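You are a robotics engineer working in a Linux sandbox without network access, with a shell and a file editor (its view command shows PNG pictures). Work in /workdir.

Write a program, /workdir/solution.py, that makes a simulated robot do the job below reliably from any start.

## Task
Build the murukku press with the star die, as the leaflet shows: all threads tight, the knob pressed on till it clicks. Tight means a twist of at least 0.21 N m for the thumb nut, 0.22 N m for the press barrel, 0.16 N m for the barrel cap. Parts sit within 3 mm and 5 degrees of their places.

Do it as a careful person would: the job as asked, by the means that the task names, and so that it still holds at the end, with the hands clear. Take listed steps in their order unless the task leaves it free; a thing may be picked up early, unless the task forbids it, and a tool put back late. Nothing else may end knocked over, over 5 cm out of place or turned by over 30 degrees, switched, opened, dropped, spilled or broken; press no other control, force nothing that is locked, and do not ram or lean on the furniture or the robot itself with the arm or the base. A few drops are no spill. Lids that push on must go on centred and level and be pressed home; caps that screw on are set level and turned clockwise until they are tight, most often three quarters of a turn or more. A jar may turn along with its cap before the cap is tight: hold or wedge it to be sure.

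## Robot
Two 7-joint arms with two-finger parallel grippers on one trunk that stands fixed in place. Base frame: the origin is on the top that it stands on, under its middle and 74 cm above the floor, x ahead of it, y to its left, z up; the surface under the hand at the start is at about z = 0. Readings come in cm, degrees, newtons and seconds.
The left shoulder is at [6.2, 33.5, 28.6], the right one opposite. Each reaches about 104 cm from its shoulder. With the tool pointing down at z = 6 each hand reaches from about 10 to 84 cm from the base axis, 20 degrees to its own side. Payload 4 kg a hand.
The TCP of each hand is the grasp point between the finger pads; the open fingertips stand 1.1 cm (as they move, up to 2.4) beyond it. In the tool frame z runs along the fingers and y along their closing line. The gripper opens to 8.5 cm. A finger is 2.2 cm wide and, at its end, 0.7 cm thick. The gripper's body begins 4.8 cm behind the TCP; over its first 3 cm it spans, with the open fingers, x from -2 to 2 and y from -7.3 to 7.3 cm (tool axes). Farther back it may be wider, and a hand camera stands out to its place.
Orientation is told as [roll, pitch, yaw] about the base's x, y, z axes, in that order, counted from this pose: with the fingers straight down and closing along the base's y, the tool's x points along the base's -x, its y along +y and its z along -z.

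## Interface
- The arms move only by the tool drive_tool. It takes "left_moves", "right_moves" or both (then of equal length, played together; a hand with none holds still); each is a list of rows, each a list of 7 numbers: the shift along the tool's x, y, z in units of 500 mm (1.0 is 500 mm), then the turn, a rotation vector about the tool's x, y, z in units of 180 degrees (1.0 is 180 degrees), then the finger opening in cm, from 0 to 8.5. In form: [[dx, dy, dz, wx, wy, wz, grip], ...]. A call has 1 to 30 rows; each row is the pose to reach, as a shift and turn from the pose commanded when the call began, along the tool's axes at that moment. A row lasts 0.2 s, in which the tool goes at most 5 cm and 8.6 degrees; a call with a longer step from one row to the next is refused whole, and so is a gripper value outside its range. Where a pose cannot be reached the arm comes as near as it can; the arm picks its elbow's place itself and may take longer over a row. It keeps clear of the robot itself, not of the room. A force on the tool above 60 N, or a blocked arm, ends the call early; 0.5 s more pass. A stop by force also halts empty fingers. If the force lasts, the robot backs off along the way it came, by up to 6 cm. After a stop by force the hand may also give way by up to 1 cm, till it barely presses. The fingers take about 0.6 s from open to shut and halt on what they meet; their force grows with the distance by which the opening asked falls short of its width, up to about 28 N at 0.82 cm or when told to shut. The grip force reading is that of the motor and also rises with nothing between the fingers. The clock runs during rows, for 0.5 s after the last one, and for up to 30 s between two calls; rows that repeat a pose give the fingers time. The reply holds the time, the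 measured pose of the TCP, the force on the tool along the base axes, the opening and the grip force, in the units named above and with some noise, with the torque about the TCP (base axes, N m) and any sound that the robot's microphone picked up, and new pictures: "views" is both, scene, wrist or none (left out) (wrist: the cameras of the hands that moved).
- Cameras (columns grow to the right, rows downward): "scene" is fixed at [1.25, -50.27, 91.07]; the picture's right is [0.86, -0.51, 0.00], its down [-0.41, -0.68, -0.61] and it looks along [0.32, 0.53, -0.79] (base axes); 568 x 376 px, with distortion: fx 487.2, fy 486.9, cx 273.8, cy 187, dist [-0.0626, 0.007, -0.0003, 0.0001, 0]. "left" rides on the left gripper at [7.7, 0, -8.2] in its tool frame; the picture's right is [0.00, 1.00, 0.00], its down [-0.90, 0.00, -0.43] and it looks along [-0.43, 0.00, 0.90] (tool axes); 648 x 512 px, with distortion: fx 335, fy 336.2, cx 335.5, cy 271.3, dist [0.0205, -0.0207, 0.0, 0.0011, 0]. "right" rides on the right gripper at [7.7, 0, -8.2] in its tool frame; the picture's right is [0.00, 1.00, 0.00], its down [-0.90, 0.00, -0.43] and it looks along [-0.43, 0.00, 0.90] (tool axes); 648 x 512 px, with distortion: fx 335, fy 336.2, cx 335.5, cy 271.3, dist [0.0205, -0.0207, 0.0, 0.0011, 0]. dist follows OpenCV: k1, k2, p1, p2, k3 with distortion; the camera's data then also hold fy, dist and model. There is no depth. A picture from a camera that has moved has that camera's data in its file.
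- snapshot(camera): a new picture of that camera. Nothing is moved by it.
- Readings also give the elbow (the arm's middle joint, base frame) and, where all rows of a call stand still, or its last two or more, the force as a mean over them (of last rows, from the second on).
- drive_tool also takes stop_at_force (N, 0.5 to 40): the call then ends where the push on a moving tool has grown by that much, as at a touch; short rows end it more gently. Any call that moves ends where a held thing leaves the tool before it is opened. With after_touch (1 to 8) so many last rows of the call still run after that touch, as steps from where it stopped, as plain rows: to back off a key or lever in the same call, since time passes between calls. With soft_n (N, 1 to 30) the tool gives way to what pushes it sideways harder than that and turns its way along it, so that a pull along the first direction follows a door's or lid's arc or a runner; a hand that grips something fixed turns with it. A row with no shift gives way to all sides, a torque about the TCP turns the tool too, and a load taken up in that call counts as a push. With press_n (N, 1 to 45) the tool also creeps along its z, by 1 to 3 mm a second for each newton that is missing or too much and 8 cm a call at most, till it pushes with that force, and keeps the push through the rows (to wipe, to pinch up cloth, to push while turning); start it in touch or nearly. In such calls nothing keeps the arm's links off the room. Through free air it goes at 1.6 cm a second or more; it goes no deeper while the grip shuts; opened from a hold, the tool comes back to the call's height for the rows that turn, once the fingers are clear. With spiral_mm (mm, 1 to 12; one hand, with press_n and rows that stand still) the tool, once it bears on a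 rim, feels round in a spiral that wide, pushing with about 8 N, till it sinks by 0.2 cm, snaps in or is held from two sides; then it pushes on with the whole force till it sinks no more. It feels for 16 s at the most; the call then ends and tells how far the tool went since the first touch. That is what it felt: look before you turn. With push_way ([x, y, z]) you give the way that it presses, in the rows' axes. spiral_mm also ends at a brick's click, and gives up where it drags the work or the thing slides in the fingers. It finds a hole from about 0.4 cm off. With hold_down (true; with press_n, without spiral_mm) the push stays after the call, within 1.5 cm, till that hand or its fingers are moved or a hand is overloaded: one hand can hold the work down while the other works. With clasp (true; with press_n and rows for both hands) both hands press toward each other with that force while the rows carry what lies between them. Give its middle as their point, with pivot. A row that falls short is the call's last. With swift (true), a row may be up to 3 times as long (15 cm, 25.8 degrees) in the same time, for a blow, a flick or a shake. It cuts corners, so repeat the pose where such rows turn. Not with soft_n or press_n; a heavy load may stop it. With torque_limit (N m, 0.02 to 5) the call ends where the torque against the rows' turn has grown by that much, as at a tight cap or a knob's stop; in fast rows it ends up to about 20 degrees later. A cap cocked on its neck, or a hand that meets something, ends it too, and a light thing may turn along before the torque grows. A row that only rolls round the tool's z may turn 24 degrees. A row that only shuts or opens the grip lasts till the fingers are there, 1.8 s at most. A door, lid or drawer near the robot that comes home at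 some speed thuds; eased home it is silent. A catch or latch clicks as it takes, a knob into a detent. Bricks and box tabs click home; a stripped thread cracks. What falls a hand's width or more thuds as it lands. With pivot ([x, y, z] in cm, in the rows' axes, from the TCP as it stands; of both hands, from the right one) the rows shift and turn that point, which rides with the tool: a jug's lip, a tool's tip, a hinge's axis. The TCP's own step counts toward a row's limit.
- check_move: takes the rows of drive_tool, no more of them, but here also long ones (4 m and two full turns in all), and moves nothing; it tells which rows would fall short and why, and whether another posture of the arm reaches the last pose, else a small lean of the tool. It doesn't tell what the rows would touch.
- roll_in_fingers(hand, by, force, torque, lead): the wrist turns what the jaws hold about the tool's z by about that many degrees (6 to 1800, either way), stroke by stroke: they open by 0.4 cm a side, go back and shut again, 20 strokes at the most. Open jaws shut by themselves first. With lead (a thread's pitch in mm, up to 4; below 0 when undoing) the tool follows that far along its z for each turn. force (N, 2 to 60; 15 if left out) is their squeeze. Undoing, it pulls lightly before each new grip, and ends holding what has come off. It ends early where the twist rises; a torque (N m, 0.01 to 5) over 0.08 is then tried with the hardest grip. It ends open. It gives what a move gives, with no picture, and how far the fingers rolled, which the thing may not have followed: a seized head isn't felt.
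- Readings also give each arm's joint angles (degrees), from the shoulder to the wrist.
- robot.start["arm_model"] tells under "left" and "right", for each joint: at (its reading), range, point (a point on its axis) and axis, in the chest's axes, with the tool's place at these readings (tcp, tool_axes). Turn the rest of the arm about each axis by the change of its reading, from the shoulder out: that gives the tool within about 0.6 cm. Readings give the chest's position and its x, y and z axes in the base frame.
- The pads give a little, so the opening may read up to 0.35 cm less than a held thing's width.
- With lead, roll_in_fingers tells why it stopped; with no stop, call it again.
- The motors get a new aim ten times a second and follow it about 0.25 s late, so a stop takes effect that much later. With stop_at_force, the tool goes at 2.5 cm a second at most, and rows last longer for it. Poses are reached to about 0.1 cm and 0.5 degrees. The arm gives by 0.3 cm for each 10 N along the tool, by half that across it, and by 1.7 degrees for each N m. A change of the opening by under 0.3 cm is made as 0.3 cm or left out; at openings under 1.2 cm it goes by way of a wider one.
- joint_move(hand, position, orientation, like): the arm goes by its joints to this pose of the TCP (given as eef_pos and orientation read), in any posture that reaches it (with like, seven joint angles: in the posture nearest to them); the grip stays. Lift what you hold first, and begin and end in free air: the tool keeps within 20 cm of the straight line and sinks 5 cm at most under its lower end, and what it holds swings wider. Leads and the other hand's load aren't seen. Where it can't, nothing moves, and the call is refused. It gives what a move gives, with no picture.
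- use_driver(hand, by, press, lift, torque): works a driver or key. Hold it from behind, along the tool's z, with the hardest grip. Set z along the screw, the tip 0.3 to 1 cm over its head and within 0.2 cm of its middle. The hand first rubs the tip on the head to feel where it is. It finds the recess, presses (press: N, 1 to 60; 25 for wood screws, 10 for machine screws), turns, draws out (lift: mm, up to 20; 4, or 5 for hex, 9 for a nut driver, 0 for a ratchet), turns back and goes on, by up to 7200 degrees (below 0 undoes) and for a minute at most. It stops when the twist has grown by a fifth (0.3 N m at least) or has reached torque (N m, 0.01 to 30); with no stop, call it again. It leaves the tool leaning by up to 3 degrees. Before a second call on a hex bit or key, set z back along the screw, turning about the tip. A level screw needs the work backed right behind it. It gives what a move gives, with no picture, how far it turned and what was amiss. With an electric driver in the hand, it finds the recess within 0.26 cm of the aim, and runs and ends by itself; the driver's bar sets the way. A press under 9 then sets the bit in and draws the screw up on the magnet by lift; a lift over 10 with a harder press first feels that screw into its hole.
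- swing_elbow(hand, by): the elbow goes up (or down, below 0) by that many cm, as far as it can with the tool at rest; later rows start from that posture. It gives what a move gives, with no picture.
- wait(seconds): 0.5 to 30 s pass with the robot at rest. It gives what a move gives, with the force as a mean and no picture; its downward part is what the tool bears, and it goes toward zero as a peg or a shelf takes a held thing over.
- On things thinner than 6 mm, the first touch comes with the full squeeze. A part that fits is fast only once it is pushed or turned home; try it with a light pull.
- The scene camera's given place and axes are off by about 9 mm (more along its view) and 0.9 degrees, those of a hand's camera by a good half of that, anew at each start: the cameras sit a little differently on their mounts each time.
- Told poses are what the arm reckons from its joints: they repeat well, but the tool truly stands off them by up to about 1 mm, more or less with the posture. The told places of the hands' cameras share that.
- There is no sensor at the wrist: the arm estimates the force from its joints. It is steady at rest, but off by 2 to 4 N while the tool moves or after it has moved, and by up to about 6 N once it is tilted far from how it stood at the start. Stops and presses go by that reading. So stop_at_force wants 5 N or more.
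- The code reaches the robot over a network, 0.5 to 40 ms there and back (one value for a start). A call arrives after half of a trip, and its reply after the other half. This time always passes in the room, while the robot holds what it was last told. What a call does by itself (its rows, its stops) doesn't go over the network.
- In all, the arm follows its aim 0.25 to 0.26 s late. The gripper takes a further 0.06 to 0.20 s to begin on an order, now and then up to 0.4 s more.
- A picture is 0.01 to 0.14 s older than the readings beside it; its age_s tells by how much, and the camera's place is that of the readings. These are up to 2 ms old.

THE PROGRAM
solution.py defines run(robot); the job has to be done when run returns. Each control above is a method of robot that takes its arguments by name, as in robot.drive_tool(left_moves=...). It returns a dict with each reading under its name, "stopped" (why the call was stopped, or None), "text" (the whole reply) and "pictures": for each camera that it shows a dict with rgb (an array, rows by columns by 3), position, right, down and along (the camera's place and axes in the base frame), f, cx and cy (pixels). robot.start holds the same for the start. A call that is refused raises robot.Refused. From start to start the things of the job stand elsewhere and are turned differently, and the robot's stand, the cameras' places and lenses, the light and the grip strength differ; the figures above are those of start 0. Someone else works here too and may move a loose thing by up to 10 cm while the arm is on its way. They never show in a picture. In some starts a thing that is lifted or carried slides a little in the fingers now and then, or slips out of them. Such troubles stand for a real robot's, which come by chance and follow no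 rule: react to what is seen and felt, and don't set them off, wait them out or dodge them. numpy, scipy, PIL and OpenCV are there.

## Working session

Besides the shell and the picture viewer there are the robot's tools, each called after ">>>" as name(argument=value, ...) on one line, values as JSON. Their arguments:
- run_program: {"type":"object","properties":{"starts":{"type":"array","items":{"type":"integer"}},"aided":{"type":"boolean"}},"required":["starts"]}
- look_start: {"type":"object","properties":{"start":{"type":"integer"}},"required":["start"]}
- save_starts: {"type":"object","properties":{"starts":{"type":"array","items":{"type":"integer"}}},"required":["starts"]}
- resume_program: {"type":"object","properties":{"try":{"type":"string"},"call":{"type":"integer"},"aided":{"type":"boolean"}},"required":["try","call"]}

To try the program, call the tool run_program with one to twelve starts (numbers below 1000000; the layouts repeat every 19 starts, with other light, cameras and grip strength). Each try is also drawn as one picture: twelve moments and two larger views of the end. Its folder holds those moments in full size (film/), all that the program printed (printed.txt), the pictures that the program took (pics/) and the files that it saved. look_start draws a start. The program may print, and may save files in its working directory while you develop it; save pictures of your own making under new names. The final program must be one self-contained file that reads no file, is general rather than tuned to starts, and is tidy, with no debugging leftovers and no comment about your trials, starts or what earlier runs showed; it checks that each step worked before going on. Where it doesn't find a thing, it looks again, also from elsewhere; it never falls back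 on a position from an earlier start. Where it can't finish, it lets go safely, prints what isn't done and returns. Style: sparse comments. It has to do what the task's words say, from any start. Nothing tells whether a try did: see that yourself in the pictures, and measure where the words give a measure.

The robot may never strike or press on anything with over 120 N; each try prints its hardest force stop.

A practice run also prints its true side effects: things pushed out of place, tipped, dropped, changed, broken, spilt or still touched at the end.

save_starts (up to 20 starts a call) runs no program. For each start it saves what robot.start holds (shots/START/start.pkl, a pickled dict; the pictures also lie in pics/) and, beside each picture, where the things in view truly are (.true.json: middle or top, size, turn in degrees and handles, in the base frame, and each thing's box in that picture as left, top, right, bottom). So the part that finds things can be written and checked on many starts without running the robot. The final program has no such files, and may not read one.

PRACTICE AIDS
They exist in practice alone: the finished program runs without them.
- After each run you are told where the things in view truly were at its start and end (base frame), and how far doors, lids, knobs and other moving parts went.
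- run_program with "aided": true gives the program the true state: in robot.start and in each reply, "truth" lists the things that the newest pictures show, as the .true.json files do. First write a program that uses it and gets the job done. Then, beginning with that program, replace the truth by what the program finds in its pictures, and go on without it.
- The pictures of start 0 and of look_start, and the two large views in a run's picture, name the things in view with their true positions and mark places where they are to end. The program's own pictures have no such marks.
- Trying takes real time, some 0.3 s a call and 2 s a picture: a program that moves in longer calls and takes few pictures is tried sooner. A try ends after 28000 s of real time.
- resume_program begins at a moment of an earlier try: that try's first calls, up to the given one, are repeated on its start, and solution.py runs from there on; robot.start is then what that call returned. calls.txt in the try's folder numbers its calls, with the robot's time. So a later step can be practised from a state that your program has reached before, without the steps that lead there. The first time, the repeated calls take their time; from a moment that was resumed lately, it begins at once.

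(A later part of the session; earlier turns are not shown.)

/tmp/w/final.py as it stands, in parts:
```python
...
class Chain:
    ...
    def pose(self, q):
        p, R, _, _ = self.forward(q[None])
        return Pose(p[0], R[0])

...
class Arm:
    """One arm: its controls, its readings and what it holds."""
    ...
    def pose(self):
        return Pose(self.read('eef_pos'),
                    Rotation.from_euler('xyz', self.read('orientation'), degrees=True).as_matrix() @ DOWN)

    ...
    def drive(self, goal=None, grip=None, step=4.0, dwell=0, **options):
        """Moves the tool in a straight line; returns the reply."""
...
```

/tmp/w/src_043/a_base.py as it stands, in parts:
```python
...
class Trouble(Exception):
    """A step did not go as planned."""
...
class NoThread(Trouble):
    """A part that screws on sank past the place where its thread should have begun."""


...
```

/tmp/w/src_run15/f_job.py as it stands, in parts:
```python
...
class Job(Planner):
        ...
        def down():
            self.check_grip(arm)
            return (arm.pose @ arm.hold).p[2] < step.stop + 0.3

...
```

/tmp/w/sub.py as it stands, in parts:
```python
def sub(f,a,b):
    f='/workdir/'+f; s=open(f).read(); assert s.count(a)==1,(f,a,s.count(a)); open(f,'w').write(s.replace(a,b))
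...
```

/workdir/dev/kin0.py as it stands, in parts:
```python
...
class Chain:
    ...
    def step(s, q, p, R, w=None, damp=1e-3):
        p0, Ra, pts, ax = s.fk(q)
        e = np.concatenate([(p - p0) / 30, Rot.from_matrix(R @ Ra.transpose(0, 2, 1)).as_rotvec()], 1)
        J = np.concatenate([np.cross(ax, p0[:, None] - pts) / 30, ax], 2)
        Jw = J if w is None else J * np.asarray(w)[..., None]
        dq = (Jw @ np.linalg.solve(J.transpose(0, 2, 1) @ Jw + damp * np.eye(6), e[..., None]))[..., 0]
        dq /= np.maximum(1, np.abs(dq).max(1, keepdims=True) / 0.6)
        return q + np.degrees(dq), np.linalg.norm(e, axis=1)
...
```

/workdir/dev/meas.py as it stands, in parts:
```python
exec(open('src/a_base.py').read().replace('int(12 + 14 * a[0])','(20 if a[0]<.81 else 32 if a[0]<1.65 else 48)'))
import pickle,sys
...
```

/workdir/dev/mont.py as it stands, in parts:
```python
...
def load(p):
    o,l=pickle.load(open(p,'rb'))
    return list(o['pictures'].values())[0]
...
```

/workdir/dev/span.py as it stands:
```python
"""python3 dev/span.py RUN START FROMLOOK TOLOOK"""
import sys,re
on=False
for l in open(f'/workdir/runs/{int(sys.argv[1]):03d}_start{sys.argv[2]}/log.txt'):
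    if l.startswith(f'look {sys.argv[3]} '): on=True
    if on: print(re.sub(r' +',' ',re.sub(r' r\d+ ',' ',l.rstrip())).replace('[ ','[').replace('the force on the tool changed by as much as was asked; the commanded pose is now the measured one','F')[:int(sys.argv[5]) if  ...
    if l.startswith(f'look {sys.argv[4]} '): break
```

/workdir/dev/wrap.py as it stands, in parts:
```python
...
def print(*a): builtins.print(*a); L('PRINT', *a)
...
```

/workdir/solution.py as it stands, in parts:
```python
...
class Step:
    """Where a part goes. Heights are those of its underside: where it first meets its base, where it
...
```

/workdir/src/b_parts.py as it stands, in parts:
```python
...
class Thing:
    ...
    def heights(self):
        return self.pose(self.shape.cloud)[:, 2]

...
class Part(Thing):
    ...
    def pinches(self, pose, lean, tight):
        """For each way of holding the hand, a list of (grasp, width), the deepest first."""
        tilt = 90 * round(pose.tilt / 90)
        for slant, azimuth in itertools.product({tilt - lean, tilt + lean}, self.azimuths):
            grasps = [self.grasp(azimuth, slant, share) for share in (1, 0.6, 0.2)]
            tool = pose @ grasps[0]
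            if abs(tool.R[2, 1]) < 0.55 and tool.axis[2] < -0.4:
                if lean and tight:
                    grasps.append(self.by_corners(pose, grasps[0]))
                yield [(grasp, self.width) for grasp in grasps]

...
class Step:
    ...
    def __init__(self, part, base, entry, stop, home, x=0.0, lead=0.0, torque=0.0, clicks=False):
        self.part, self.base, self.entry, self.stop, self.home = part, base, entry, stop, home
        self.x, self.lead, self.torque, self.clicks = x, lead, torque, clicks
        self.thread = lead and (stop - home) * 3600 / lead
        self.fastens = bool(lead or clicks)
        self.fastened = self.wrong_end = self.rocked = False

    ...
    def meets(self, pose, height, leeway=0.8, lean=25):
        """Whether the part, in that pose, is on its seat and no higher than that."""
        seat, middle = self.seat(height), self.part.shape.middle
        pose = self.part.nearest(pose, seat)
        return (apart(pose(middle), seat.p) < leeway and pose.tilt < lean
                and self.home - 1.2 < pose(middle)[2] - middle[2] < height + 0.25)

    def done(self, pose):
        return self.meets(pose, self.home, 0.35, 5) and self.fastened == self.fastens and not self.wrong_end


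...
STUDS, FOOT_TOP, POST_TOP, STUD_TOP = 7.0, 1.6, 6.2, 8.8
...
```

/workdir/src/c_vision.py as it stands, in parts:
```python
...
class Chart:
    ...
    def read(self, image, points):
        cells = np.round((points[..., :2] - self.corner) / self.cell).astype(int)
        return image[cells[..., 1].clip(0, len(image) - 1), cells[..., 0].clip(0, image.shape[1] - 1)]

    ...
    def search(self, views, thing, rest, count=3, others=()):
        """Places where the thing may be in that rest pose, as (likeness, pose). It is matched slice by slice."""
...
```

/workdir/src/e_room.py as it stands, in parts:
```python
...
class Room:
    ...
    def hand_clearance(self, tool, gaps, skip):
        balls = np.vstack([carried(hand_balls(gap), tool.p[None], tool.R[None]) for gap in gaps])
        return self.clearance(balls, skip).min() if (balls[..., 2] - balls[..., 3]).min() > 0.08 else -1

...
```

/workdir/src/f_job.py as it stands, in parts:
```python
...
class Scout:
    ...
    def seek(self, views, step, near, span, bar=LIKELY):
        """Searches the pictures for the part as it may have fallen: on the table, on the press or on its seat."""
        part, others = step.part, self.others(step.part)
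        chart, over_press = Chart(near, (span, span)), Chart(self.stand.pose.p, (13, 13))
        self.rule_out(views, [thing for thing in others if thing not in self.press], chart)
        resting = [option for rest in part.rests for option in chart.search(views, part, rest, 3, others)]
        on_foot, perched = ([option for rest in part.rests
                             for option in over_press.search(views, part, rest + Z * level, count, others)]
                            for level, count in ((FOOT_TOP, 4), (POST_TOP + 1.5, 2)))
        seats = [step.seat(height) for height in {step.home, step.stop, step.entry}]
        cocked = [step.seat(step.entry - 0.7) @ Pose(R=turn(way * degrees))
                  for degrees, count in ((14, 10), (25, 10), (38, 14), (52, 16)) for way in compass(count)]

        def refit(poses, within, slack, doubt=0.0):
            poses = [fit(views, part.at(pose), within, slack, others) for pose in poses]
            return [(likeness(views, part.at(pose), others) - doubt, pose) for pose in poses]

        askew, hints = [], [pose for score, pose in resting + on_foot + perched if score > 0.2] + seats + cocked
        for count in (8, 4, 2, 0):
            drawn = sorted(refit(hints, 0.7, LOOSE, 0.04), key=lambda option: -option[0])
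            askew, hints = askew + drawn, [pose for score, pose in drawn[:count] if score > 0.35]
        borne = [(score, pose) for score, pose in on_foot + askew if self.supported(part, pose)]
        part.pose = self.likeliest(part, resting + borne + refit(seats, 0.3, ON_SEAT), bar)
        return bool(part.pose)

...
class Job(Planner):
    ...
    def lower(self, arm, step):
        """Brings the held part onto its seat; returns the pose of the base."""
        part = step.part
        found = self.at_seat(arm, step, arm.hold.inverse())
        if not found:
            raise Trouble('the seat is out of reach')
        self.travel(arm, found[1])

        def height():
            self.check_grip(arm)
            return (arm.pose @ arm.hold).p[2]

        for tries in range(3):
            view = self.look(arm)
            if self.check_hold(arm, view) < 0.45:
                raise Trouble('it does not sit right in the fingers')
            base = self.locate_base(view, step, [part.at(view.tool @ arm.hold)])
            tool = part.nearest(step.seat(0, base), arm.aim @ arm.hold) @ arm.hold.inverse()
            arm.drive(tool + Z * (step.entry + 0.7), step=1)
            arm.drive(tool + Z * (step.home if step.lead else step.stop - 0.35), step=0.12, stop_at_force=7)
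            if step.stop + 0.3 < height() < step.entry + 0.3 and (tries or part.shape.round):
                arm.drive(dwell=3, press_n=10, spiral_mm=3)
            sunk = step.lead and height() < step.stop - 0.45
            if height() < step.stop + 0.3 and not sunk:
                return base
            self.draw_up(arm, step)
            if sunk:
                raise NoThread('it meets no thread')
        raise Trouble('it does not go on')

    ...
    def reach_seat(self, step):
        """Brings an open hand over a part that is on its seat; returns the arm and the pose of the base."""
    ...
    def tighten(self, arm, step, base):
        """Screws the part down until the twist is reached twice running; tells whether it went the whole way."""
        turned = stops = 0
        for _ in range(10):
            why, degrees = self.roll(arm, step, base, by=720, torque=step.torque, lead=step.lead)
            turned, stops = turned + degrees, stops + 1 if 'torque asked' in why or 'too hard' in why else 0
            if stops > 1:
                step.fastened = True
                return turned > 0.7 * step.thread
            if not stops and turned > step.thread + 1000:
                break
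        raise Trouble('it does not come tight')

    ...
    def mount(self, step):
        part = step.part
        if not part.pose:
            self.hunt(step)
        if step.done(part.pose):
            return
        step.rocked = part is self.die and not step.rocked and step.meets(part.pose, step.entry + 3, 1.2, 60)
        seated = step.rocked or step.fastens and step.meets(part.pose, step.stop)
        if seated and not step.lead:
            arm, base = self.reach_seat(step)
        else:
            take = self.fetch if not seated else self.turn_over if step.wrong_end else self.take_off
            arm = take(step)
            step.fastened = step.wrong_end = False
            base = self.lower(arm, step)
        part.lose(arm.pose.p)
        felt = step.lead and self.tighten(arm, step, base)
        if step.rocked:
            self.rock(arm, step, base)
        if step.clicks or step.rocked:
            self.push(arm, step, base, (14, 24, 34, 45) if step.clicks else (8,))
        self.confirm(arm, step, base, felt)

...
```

```bash
cd /workdir; export OMP_NUM_THREADS=1 OPENBLAS_NUM_THREADS=1; python3 - <<'E'
import pickle,glob
last={}
for f in sorted(glob.glob('/workdir/runs/043_start126/v*.pkl'))[92:]:
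    d=pickle.load(open(f,'rb')); o=[]
    for t in d['truth'] or []:
        if t['name'] in('press barrel','press yoke','barrel cap','plunger','star die'):
            k=(t['centre'][2],t['tilt']) 
            if last.get(t['name'])!=k: o.append((t['name'],t['centre'],t['tilt'],t['yaw']))
            last[t['name']]=k
    if o: print(f[-7:-4],o)
E
python3 dev/span.py 43 126 99 102 260 | grep -E "roll_|hold|look|PRINT"; python3 dev/span.py 43 126 200 201 420 | grep roll_ | cut -c120-
```

```text
093 [('press yoke', [39.1, -10.0, 7.3], 0, -90.0), ('star die', [39.1, -10.1, 7.4], 180, -61.0), ('plunger', [25.2, -23.4, 6.1], 0, -32.0), ('press barrel', [57.9, -11.9, 2.4], 90, -14.0), ('barrel cap', [15.6, -24.3, 1.1], 0, -56.0)]
097 [('press barrel', [45.0, 10.0, 8.0], 45, -167.0)]
098 [('press barrel', [38.9, -10.0, 14.6], 0, 153.0)]
099 [('press barrel', [39.0, -10.0, 11.4], 0, 142.0)]
102 [('plunger', [52.1, -9.7, 6.7], 5, 13.0), ('press barrel', [39.0, -10.0, 11.3], 0, 142.0)]
103 [('plunger', [52.0, -10.2, 6.1], 0, 14.0)]
108 [('plunger', [38.9, -10.0, 23.6], 0, 44.0)]
109 [('plunger', [39.0, -9.9, 13.7], 0, 44.0)]
112 [('plunger', [38.9, -10.0, 13.7], 1, 44.0), ('barrel cap', [39.8, -9.4, 17.7], 74, -62.0)]
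196 [('barrel cap', [36.0, -30.0, 8.0], 45, 167.0)]
197 [('plunger', [39.0, -10.1, 13.7], 0, 41.0), ('barrel cap', [39.0, -10.1, 15.8], 0, -153.0)]
201 [('press barrel', [38.9, -10.0, 12.0], 0, 138.0), ('barrel cap', [38.9, -9.9, 23.9], 0, 56.0)]
202 [('barrel cap', [38.8, -9.9, 23.0], 1, 56.0)]
203 [('plunger', [38.9, -9.9, 13.7], 1, 41.0), ('barrel cap', [38.6, -9.8, 22.9], 0, 56.0)]
204 [('plunger', [39.0, -9.9, 13.7], 0, 40.0), ('barrel cap', [39.0, -10.0, 16.4], 0, 61.0)]
209 [('barrel cap', [38.9, -10.0, 23.3], 1, 2.0)]
210 [('barrel cap', [38.9, -10.6, 22.9], 1, 1.0)]
211 [('barrel cap', [39.0, -10.1, 23.3], 0, 1.0)]
212 [('barrel cap', [52.0, -10.0, 4.4], 0, -16.0)]
213 [('barrel cap', [52.1, -10.0, 1.1], 0, -16.0)]
215 [('barrel cap', [38.9, -10.0, 23.4], 0, -56.0)]
216 [('plunger', [39.1, -10.2, 13.8], 2, 36.0), ('barrel cap', [39.2, -10.7, 23.0], 2, -56.0)]
217 [('plunger', [38.9, -10.1, 13.7], 1, 36.0), ('barrel cap', [38.6, -10.2, 22.8], 1, -56.0)]
218 [('barrel cap', [52.0, -10.0, 4.3], 2, -56.0)]
look 99 confirm [([39.0, -10.0, 11.4], 0)]
look 100 fetch [([25.2, -23.4, 6.1], 0)]
look 101 pick [([25.2, -23.4, 6.1], 0)]
PRINT plunger: slipped (injected)
look 102 put_down [([52.1, -9.7, 6.7], 5)]
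9 0.1] g 7.04 [-10 44 -74 106 46 68 160] {'stops so far': 1, 'fingers rolled': -720.0, 'strokes': 5}
2.3 0.4] g 7.04 [-10 43 -73 106 46 67 160] {'stops so far': 1, 'fingers rolled': -720.0, 'strokes': 5}
9 0.3] g 7.04 [-11 47 -78 106 49 70 157] {'stops so far': 1, 'fingers rolled': -720.0, 'strokes': 5}
8 0.2] g 7.04 [-10 44 -74 106 47 68 160] {'stops so far': 1, 'fingers rolled': -720.0, 'strokes': 5}
-0.1] g 7.04 [-11 47 -78 106 49 71 157] {'stops so far': 1, 'fingers rolled': -720.0, 'strokes': 5}
```

```bash
cd /workdir; python3 - <<'E'
import glob,re
for f in sorted(glob.glob('runs/0[1-4]*/log.txt')):
    run=int(f[5:8])
    if run<15: continue
    L=open(f).read().split('\n'); cur=None; prev=''
    for i,l in enumerate(L):
        if l.startswith('====='): cur=l[6:]
        if l.startswith('seek'): prev=l; pi=i
        if l.startswith('look') and 'reach_seat' in l and prev and i-pi<14 and not any(x.startswith(('PRINT','=====')) for x in L[pi:i]):
            rest=[]
            for x in L[i+1:i+60]:
                if 'roll_' in x: rest.append(re.search(r"'by': (-?\d+)",x)[1]+'>'+(re.search(r"'fingers rolled': (-?\d+)",x) or [0,'?'])[1]+'g'+re.search(r' g (\S+)',x)[1])
                if x.startswith(('PRINT','=====')): rest.append(x[:40]); break
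            print(f[5:-8],cur,re.sub(' +',' ',prev),'|',*rest)
E
python3 dev/span.py 43 126 98 99 420 | grep roll_ | cut -c1-330
```

```text
015_start38 cap seek True [38.95 -9.98 15.29] 0 0.78 | 720>720g7.06 720>720g7.06 720>720g7.06 720>720g7.06 720>720g7.06 720>720g7.06 720>720g7.06 PRINT cap: it does not come tight
015_start38 cap seek True [39.08 -9.88 15.31] 1 0.77 | 720>720g7.06 720>720g7.06 720>720g7.06 720>720g7.06 720>720g7.06 720>720g7.06 720>720g7.06 PRINT cap: it does not come tight
015_start38 cap seek True [39.11 -9.94 15.27] 1 0.78 | 720>720g7.06 720>720g7.06 720>720g7.06 720>720g7.09 720>720g7.06 720>720g7.06 720>720g7.06 PRINT cap: it does not come tight
015_start38 cap seek True [39.07 -9.96 15.27] 1 0.75 | 720>720g7.13 720>720g7.06 720>720g7.06 720>720g7.06 720>720g7.06 720>720g7.06 720>720g7.06 PRINT cap: it does not come tight
015_start38 cap seek True [39.03 -9.96 15.25] 1 0.76 | 720>720g7.16 720>720g7.06 720>720g7.06 720>720g7.06 720>720g7.06 720>720g7.06 720>720g7.06 PRINT cap: it does not come tight
015_start39 cap seek True [28.87 20.16 15.24] 2 0.74 | 720>720g7.17 720>720g7.03 720>720g7.08 720>720g7.08 720>720g7.08 720>720g7.08 720>720g7.08 PRINT cap: it does not come tight
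015_start39 cap seek True [28.9 20.16 15.23] 2 0.72 | 720>720g7.17 720>720g7.08 720>720g7.03 720>720g7.08 720>720g7.08 720>720g7.08 720>720g7.03 PRINT cap: it does not come tight
015_start39 cap seek True [28.89 20.24 15.16] 2 0.77 | 720>720g7.17 720>720g7.08 720>720g7.08 720>720g7.08 720>720g7.08 720>720g7.08 720>720g7.08 PRINT cap: it does not come tight
015_start39 cap seek True [28.95 20.13 15.18] 3 0.76 | 720>720g7.17 720>720g7.08 720>720g7.08 720>720g7.08 720>720g7.08 720>720g7.03 720>720g7.03 PRINT cap: it does not come tight
015_start39 cap seek True [28.92 20.21 15.14] 2 0.77 | 720>720g7.03 720>720g7.08 720>720g7.08 720>720g7.03 720>720g7.08 720>720g7.08 720>720g7.08 PRINT cap: it does not come tight
015_start40 cap seek True [38.99 19.99 15.22] 0 0.8 | 720>720g7.17 720>720g7.03 720>720g7.03 720>720g7.03 720>720g7.03 720>720g7.03 720>720g7.03 PRINT cap: it does not come tight
015_start40 cap seek True [38.93 20.03 15.26] 1 0.79 | 720>720g7.03 720>720g7.03 720>720g7.03 720>720g7.03 720>720g7.03 720>720g7.03 720>720g7.03 PRINT cap: it does not come tight
015_start40 cap seek True [39. 19.95 15.16] 1 0.77 | 720>720g7.17 720>720g7.03 720>720g7.03 720>720g7.03 720>720g7.03 720>720g7.03 720>720g7.03 PRINT cap: it does not come tight
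015_start40 cap seek True [39.02 19.91 15.17] 1 0.78 | 720>720g7.1 720>720g7.03 720>720g7.03 720>720g7.03 720>720g7.03 720>720g7.03 720>720g7.03 PRINT cap: it does not come tight
015_start40 cap seek True [38.96 20.05 15.17] 1 0.77 | 720>720g7.17 720>720g7.03 720>720g7.03 720>720g7.03 720>720g7.03 720>720g7.03 720>720g7.03 PRINT cap: it does not come tight
015_start41 barrel seek True [38.96 -9.92 11.08] 1 0.8 | 720>31g7.15 720>?g7.15 ===== plunger
015_start55 cap seek True [23.89 5.11 15.19] 1 0.71 | 720>720g7.16 720>720g7.04 720>720g7.04 720>720g7.04 720>720g7.04 720>720g7.04 720>720g7.04 PRINT cap: it does not come tight
015_start55 cap seek True [23.87 5.08 15.18] 2 0.7 | 720>720g7.04 720>720g7.04 720>720g7.04 720>720g7.04 720>720g7.04 720>720g7.04 720>720g7.04 PRINT cap: it does not come tight
015_start55 cap seek True [23.99 5.08 15.18] 1 0.68 | 720>720g7.04 720>720g7.04 720>720g7.04 720>720g7.04 720>720g7.04 720>720g7.04 720>720g7.04 PRINT cap: it does not come tight
015_start55 cap seek True [23.9 5.1 15.15] 2 0.74 | 720>720g7.04 720>720g7.04 720>720g7.04 720>720g7.04 720>720g7.04 720>720g7.04 720>720g7.04 PRINT cap: it does not come tight
015_start55 cap seek True [23.96 5.13 15.16] 1 0.74 | 720>720g7.04 720>720g7.04 720>720g7.04 720>720g7.04 720>720g7.04 720>720g7.04 720>720g7.04 PRINT cap: it does not come tight
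015_start56 thumb nut seek True [42.04 -3.91 8.33] 1 0.68 | 720>720g4.44 720>720g4.44 720>720g4.44 720>720g4.44 720>720g4.44 720>720g4.44 720>720g4.44 720>720g4.44 PRINT thumb nut: it does not come tight
015_start56 thumb nut seek True [41.97 -3.97 8.31] 1 0.69 | 720>720g4.44 720>720g4.44 720>720g4.44 720>720g4.44 720>720g4.44 720>720g4.44 720>720g4.44 720>720g4.44 PRINT thumb nut: it does not come tight
015_start56 barrel seek True [35.15 -3.91 11.85] 1 0.7 | 720>?g0.0 PRINT barrel: it fell off
016_start55 barrel seek True [23.89 4.94 11.31] 1 0.9 | 720>720g7.07 720>720g7.07 720>720g7.07 720>720g7.07 720>720g7.07 720>720g7.07 720>720g7.07 PRINT barrel: it does not come tight
016_start55 barrel seek True [23.95 4.96 11.25] 0 0.9 | 720>720g7.07 720>720g7.07 720>720g7.07 720>720g7.07 720>720g7.07 720>720g7.07 720>720g7.07 PRINT barrel: it does not come tight
016_start55 barrel seek True [23.9 4.9 11.31] 1 0.86 | 720>720g7.12 720>720g7.21 720>720g7.16 720>720g7.07 720>720g7.07 720>720g7.07 720>720g7.07 PRINT barrel: it does not come tight
016_start55 barrel seek True [23.95 4.96 11.25] 1 0.81 | 720>720g7.12 720>720g7.21 720>720g7.07 720>720g7.07 720>720g7.07 720>720g7.07 720>720g7.07 PRINT barrel: it does not come tight
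016_start55 barrel seek True [23.94 4.91 11.27] 0 0.81 | 720>720g7.16 720>720g7.07 720>720g7.07 720>720g7.07 720>720g7.07 720>720g7.07 720>720g7.07 PRINT barrel: it does not come tight
020_start55 barrel seek True [23.89 4.97 11.36] 0 0.88 | -720>-580g7.21 -720>-473g7.07 -720>-610g7.07 -720>-550g7.04 720>720g7.12 720>360g7.16 720>1g7.16 ===== plunger
023_start57 barrel seek True [ 39.42 -10.04 11.58] 10 0.76 | -720>-320g4.76 720>720g7.08 720>360g7.03 720>1g7.17 ===== plunger
031_start86 aside thumb nut seek True [ 33.97 -22.02 8.84] 1 0.87 | -720>-489g4.47 -720>-175g4.47 -720>-720g3.0 PRINT thumb nut: stopped (right hand): t
033_start95 star die seek True [ 39.38 -10.09 7.8 ] 21 0.74 | PRINT star die: it is not home
033_start95 star die seek True [ 39.18 -10.01 8.81] 8 0.71 | PRINT star die: it is not home
033_start95 star die seek True [ 39.21 -10.04 8.79] 8 0.71 | PRINT star die: it is not home
033_start95 star die seek True [ 39.37 -10.14 8.14] 23 0.75 | PRINT star die: it is not home
033_start95 star die seek True [ 39.3 -10.12 7.6 ] 21 0.76 | PRINT star die: it is not home
037_start95 star die seek True [ 39.01 -10.03 8.84] 1 0.64 | PRINT dab [41.57 -9.84 11.17] [ 2.4  1.1
042_start117 star die seek True [ 38.94 -10.07 8.33] 1 0.76 | ===== barrel
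042_start120 knob seek True [39. -9.9 20.63] 0 0.89 | PRINT The press is built.
042_start122 barrel seek True [ 28.95 -10.02 11.92] 0 0.8 | -720>-720g7.15 -720>-590g7.15 -720>-540g7.15 -720>-720g7.25 PRINT barrel: it does not come off
042_start122 barrel seek True [ 28.99 -10.03 11.91] 0 0.81 | -720>-720g7.15 -720>-590g7.15 -720>-540g7.13 -720>-540g7.2 PRINT barrel: slipped (injected)
043_start118 thumb nut seek True [38.9 -3.03 8.87] 1 0.89 | -720>-720g4.36 -720>-720g4.46 -720>-720g4.46 -720>-606g4.46 -720>-720g4.46 -720>-720g4.46 ===== star die
043_start119 star die seek True [ 38.94 -10.38 8.02] 21 0.8 | ===== barrel
043_start121 star die seek True [39.11 -9.52 8.06] 13 0.71 | PRINT star die: it is not home
043_start121 star die seek True [38.94 -9.64 8.52] 3 0.71 | PRINT star die: it is not home
043_start121 star die seek True [38.85 -9.65 8.74] 4 0.7 | ===== barrel
043_start122 star die seek True [ 28.88 -10.42 8.08] 16 0.77 | ===== barrel
043_start122 cap seek True [28.97 -9.98 15.26] 0 0.82 | -720>-400g5.68 PRINT cap: slipped (injected)
043_start122 cap seek True [ 28.92 -10.01 15.26] 1 0.77 | -720>-380g5.59 PRINT cap: it meets no thread
043_start126 thumb nut seek True [ 38.97 -16.96 9.01] 1 0.92 | -720>-580g4.49 -720>-166g4.49 -720>-510g4.49 -720>-289g4.49 -720>-360g4.49 -720>-569g4.49 PRINT thumb nut: it does not come off
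043_start126 thumb nut seek True [ 38.95 -16.97 8.99] 1 0.94 | -720>-700g4.49 -720>-203g4.49 -720>-143g4.49 -720>-120g4.49 -720>-700g4.49 -720>-229g4.49 ===== star die
043_start126 cap seek True [ 38.93 -10.02 15.81] 1 0.73 | -720>-720g7.04 -720>-720g7.04 -720>-720g7.04 -720>-720g7.04 -720>-720g7.04 PRINT cap: it does not go on
043_start127 barrel seek True [39.12 -9.96 12. ] 1 0.81 | -720>-710g7.17 -720>-360g4.8 720>720g7.17 720>361g7.17 720>1g7.08 ===== plunger
043_start131 thumb nut seek True [24. -1.97 8.88] 1 0.88 | -720>-579g4.47 -720>-720g4.47 -720>-720g4.47 -720>-397g4.47 -720>-720g4.47 -720>-720g4.47 ===== star die
 t2174.1 l roll_ {'by': 720, 'torque': 0.33, 'lead': 2.0} [39.01 -9.94 12.61] [0.5 -0.4 -44.8] F [2.4 -2.5 1.2] g 7.12 [28 51 -49 80 40 67 143] {'stops so far': 1, 'fingers rolled': 720.0, 'strokes': 5}
 t2216.4 l roll_ {'by': 720, 'torque': 0.33, 'lead': 2.0} [38.97 -9.97 12.8 ] [0.2 0. 2.4] F [1.9 -2.6 1.7] g 7.12 [32 47 -39 80 31 64 102] the twist at the wrist rose to the torque asked for {'stops so far': 1, 'fingers rolled': 343.0, 'strokes': 4}
 t2229.7 l roll_ {'by': 720, 'torque': 0.33, 'lead': 2.0} [39.1 -10.01 12.97] [0. 0. -5.9] F [0.9 -0.6 2.5] g 7.21 [31 48 -41 80 33 64 110] the twist at the wrist rose to the torque asked for {'stops so far': 1, 'fingers rolled': 2.0, 'strokes': 2}
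```

```bash
cd /workdir; export OMP_NUM_THREADS=1 OPENBLAS_NUM_THREADS=1
python3 - <<'E'
exec(open('/workdir/dev/sub.py').read())
sub('src/b_parts.py',"self.fastened = self.wrong_end = self.rocked = False","self.fastened = self.turned = self.wrong_end = self.rocked = False")
sub('src/b_parts.py',"""    def done(self, pose):""","""    def ready(self, pose):
        \"\"\"Whether the part, in that pose, only needs to be pressed home or screwed down.\"\"\"
        if not self.lead:
            return self.clicks and self.meets(pose, self.stop)
        return self.meets(pose, self.stop, 0.35, 4) and not (self.turned or self.meets(pose, self.stop - 0.7))

    def done(self, pose):""")
sub('src/f_job.py',"""        seated = step.rocked or step.fastens and step.meets(part.pose, step.stop)
        if seated and not step.lead:
            arm, base = self.reach_seat(step)
        else:
            take = self.fetch if not seated else self.turn_over if step.wrong_end else self.take_off
            arm = take(step)
            step.fastened = step.wrong_end = False
""","""        if step.rocked or step.ready(part.pose):
            arm, base = self.reach_seat(step)
        else:
            seated = step.lead and step.meets(part.pose, step.stop)
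            take = self.fetch if not seated else self.turn_over if step.wrong_end else self.take_off
            arm = take(step)
            step.fastened = step.turned = step.wrong_end = False
""")
sub('src/f_job.py',"""        turned = stops = 0
        for _ in range(10):""","""        step.turned, turned, stops = True, 0, 0
        for _ in range(10):""")
sub('src/f_job.py',"""        tool = pose @ grasp
        taker.drive(""","""        tool = pose @ grasp
        if self.room.hand_clearance(tool, [part.width + 1.2], [part]) < 0:
            raise Trouble('it has turned in the fingers')
        taker.drive(""")
sub('src/f_job.py',"""        raise Trouble('it does not go on')""","""        raise (Misfit if self.setbacks > 2 else Trouble)('it does not go on')""")
sub('src/f_job.py',"""        on_foot, perched = ([option for rest in part.rests
                             for option in over_press.search(views, part, rest + Z * level, count, others)]
                            for level, count in ((FOOT_TOP, 4), (POST_TOP + 1.5, 2)))
""","""        on_foot, perched = ([option for rest, level in itertools.product(part.rests, levels)
                             for option in over_press.search(views, part, rest + Z * level, count, others)]
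                            for levels, count in (([FOOT_TOP], 4), ([POST_TOP + 1.5, step.base.heights.max()], 2)))
""")
for f in ('src/f_job.py','src/a_base.py'):
    s=open(f).read().replace('NoThread','Misfit'); open(f,'w').write(s)
sub('src/a_base.py','A part that screws on sank past the place where its thread should have begun.','A part sinks past the place where its thread should begin, or will not go on at all.')
E
grep -n "NoThread" dev/*.py; cat dev/seek1.py; time python3 dev/seek1.py 43 126:114 126:124 126:134 126:144 126:164 126:173
```

```text
"""python3 dev/seek1.py RUN START:LASTLOOK ...: replays the near seek that ended with that look"""
exec(open('/workdir/dev/vis1.py').read())
ims=[];labs=[]
for a in sys.argv[2:]:
    s,n=map(int,a.split(':')); j,vs,ds=loadv(int(sys.argv[1]),s,[n-2,n-1,n]); step=j.steps[ds[0]['step']]; part=step.part
    near=np.mean([v.tool.p for v in vs],0); t0=time.time(); was=[p.pose and p.middle for p in j.parts]
    r=j.seek(vs,step,near,25); T=[(t['centre'],t['tilt']) for d in ds for t in d['truth'] or [] if part.name[-3:] in t['name'][-4:] and 'noodle' not in t['name']]
    print(a,part.name,r,r and (part.middle,round(part.pose.tilt),round(likeness(vs,part,j.others(part)),2)),T[-2:],f'{time.time()-t0:.0f}s',[(p.name,w,p.middle) for p,w in zip(j.parts,was) if w is not None and p.pose and apart(w,p.middle)>.3])
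    for v in vs: ims.append(crop(v,[part],part.middle if r else near*[1,1,0],110,1,j.others(part))); labs.append(a)
mont(ims,6,'/workdir/my/a.jpg',labs)
126:114 cap True (array([39.47, -9.88, 17.55]), 106, np.float64(0.66)) [([39.8, -9.4, 17.7], 74), ([39.8, -9.4, 17.7], 74)] 33s []
126:124 cap False False [([39.8, -9.4, 17.7], 74), ([39.8, -9.4, 17.7], 74)] 28s []
126:134 cap True (array([39.74, -9.38, 17.7 ]), 74, np.float64(0.85)) [([39.8, -9.4, 17.7], 74), ([39.8, -9.4, 17.7], 74)] 29s []
126:144 cap False False [([39.8, -9.4, 17.7], 74), ([39.8, -9.4, 17.7], 74)] 39s []
126:164 cap False False [([39.8, -9.4, 17.7], 74), ([39.8, -9.4, 17.7], 74)] 46s []
126:173 cap True (array([39.73, -9.37, 17.73]), 75, np.float64(0.79)) [([39.8, -9.4, 17.7], 74), ([39.8, -9.4, 17.7], 74)] 42s []
real	3m40.119s
user	3m35.455s
sys	0m0.236s
```

```bash
cd /workdir; cat > dev/stress2.py <<'E'
# practice only: lets threaded parts and the knob fall onto their seats
_rng = [None]; _drops = set()
_dr = Arm.drive
def drive(self, goal=None, grip=None, step=4.0, dwell=0, **o):
    fr = sys._getframe(1)
    if fr.f_code.co_name == 'lower' and o.get('stop_at_force') == 7 and self.load:
        if _rng[0] is None: _rng[0] = np.random.default_rng(int(self.robot.start['pictures']['scene']['rgb'].astype(np.int64).sum()))
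        part = self.load; p = {'thumb nut': .35, 'barrel': .4, 'cap': .5, 'knob': .4}.get(part.name, 0)
        if part.name not in _drops and _rng[0].random() < p:
            _drops.add(part.name); L('DROP', part.name, 'seat', (self.pose @ self.hold).p)
            _dr(self, grip=self.gap + 0.7); _dr(self, grip=0); part.near = self.pose.p
            raise Trouble('slipped (injected)')
    return _dr(self, goal, grip, step, dwell, **o)
Arm.drive = drive
def print(*a): L('PRINT', *a); ('Stopped' in str(a) or 'built' in str(a) or 'limit' in str(a) or 'Trace' in str(a)) and builtins.print(*a)
LIMIT = 5000
E
cat dev/build.sh; cat dev/wrap.py | head -90
```

```text
cd /workdir; cat src/[a-f]_*.py > /tmp/w/final.py
if [ "$1" = final ]; then cp /tmp/w/final.py solution.py; else cat /tmp/w/final.py dev/wrap.py $1 > solution.py; fi


# dev logging
import pickle, time, sys, builtins
np.set_printoptions(precision=2, suppress=True, linewidth=400, legacy='1.25')
_T0 = time.time(); _log = open('log.txt', 'w'); _n = [0]; _job = [None]
def L(*a): builtins.print(*a, file=_log, flush=True)
def print(*a): builtins.print(*a); L('PRINT', *a)
def _ps(P): return f'{P.p} {turn_vector(P.R).round()}' if P else 'None'
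_call = Arm.call
def call(self, control, **k):
    h = self.side
    try: o = _call(self, control, **k)
    except Refusal as e: L('  REFUSED', h, control, e, np.round(k.get('like', 0))); raise
    if control != 'wait':
        opt = {a: b for a, b in k.items() if a not in ('left_moves', 'right_moves', 'hand', 'like', 'orientation', 'position')}
        L(f"  t{o['t']} r{time.time()-_T0:.0f} {h[0]} {control[:5]} {opt or ''}", self.read('eef_pos'), self.read('orientation'), 'F', self.read('force'), 'g', self.gap, self.joints.round().astype(int), o['stopped'] or '',
          {a: b for a, b in o.items() if not a.startswith(('left', 'right', 'chest', 'stopped')) and a not in ('t', 'text', 'pictures', 'truth') and b} or '')
    return o
Arm.call = call
class _Spy:
    def __init__(s, r): s.r = r; s.truth = None
    def __getattr__(s, k): return getattr(s.r, k)
    def snapshot(s, **k):
        o = s.r.snapshot(**k); s.truth = o.get('truth'); return o
_look = Job.look
def look(self, arm):
    v = _look(self, arm); _n[0] += 1; who = sys._getframe(1).f_code.co_name; step = getattr(self, 'step', None)
    pic = dict(v.picture); pic['rgb'] = cv2.imencode('.png', pic['rgb'])[1]
    pickle.dump(dict(pic=pic, side=arm.side, rd={k: x for k, x in self.readings.items() if k not in ('pictures', 'text', 'truth')}, truth=self.robot.truth, eye=arm.eye, who=who,
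                     step=self.parts.index(step.part) if step else -1, hold=arm.load and (arm.hold.p, arm.hold.R), press=[self.parts.index(p) for p in self.press[1:]], eyes=[a.eye for a in self.arms],
                     things=[t.pose and (t.pose.p, t.pose.R) for t in (self.stand, self.leaflet, self.rest, *self.parts)]), open(f'v{_n[0]:03d}.pkl', 'wb'))
    L(f'look {_n[0]} {who}', [(t['centre'], t['tilt']) for t in self.robot.truth or [] if step and step.part.name[-3:] in t['name'][-4:] and 'noodle' not in t['name']])
    return v
Job.look = look
def _trace(name, after):
    f = getattr(Job, name)
    def g(self, *a):
        r = f(self, *a); L(name, *after(self, r, *a)); return r
    setattr(Job, name, g)
_trace('survey', lambda s, r: (_ps(s.stand.pose), [(p.name, p.pose and p.middle[:2].tolist()) for p in s.parts if not p.pose], _ps(s.rest.pose), _ps(s.leaflet.pose)))
_trace('still_there', lambda s, r, v, p, *a: (r, p.pose and p.middle, p.pose and round(p.pose.tilt), p.pose and round(likeness([v], p, s.others(p)), 2)))
_trace('seek', lambda s, r, v, st, *a: (r, st.part.pose and st.part.middle, st.part.pose and round(st.part.pose.tilt), st.part.pose and round(likeness(v, st.part, s.others(st.part)), 2)))
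_trace('lower', lambda s, r, arm, st: ('base moved', r.p - st.base.pose.p, 'bottom', (arm.pose @ arm.hold).p, 'seat', st.seat(st.stop, r).p))
_like = likeness
def likeness(views, thing, others=()):
    r = _like(views, thing, others)
    if sys._getframe(1).f_code.co_name == 'confirm': L('confirm', thing.name, thing.pose.p, round(thing.pose.tilt, 1), round(r, 2))
    return r
_ch = Job.check_hold
def check_hold(self, arm, view):
    a = arm.hold; r = _ch(self, arm, view); b = arm.hold; m = Z * arm.load.pinch
    L('hold', arm.load.name, b(m) - a(m), turn_vector(b.R @ a.R.T).round(1), round(r, 2)); return r
Job.check_hold = check_hold
_mount = Job.mount
def mount(self, step):
    self.step = step; L('=====', step.part.name); _job[0] = self
    if time.time() - _T0 > LIMIT: raise SystemExit('dev time limit')
    _mount(self, step)
Job.mount = mount
_sa = Job.set_aside
def set_aside(self, step):
    self.step = step; L('===== aside', step.part.name); _sa(self, step)
Job.set_aside = set_aside
_trace('tighten', lambda s, r, *a: (r,))
LIMIT = 10000
_run = run
def run(robot):
    try: _run(_Spy(robot))
    except SystemExit as e: print(e)
_build = Job.build
def build(self):
    try: _build(self)
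    except ValueError:
        import traceback; print(traceback.format_exc()); raise
Job.build = build
_bo = Job.bring_out
def bring_out(self, step):
    self.step = step; L('===== bring out', step.part.name); _bo(self, step)
Job.bring_out = bring_out
_trace('plan', lambda s, r, st: (round(r[0]), r[1].side, 'makeshift' * s.makeshift, 'tight' * s.room.tight, (r[3] @ r[4]).axis, np.array(r[5])))
```

```bash
cd /workdir; mkdir -p /tmp/w; sed -i 's/^LIMIT = 5000/LIMIT = 6000/' dev/stress2.py; bash dev/build.sh dev/stress2.py; python3 -c "
import ast;ast.parse(open('solution.py').read())"; rm -rf /tmp/w/src_044; cp -r src /tmp/w/src_044
export OMP_NUM_THREADS=1 OPENBLAS_NUM_THREADS=1; timeout 200 python3 dev/plan_test.py "[0,9]"
```

```text
cap: it meets no thread
0 743 332 54s rrel90:l0/c1.6 H[ 45. -27.   5.]2s ->[25. -1.] ->[ 52. -10.] H[ 27. -34.  12.]8s | oke 3/6 nut 4/9 die 2/4 rel 28/37 ger 8/17 cap 11/21 nob 4/6
cap: it meets no thread
9 827 375 67s yoke0:l40/c3.2 ->[19. 65.]  nut0:l20/c1.5 ->[31. 53.] rrel90:l0/c2.9 H[36.  3.  5.]4s ->[37.  2.] ->[40. 20.] H[18. 26. 12.]10s | oke 4/9 nut 5/18 die 2/4 rel 38/48 ger 8/17 cap 10/20 nob 4/5
```

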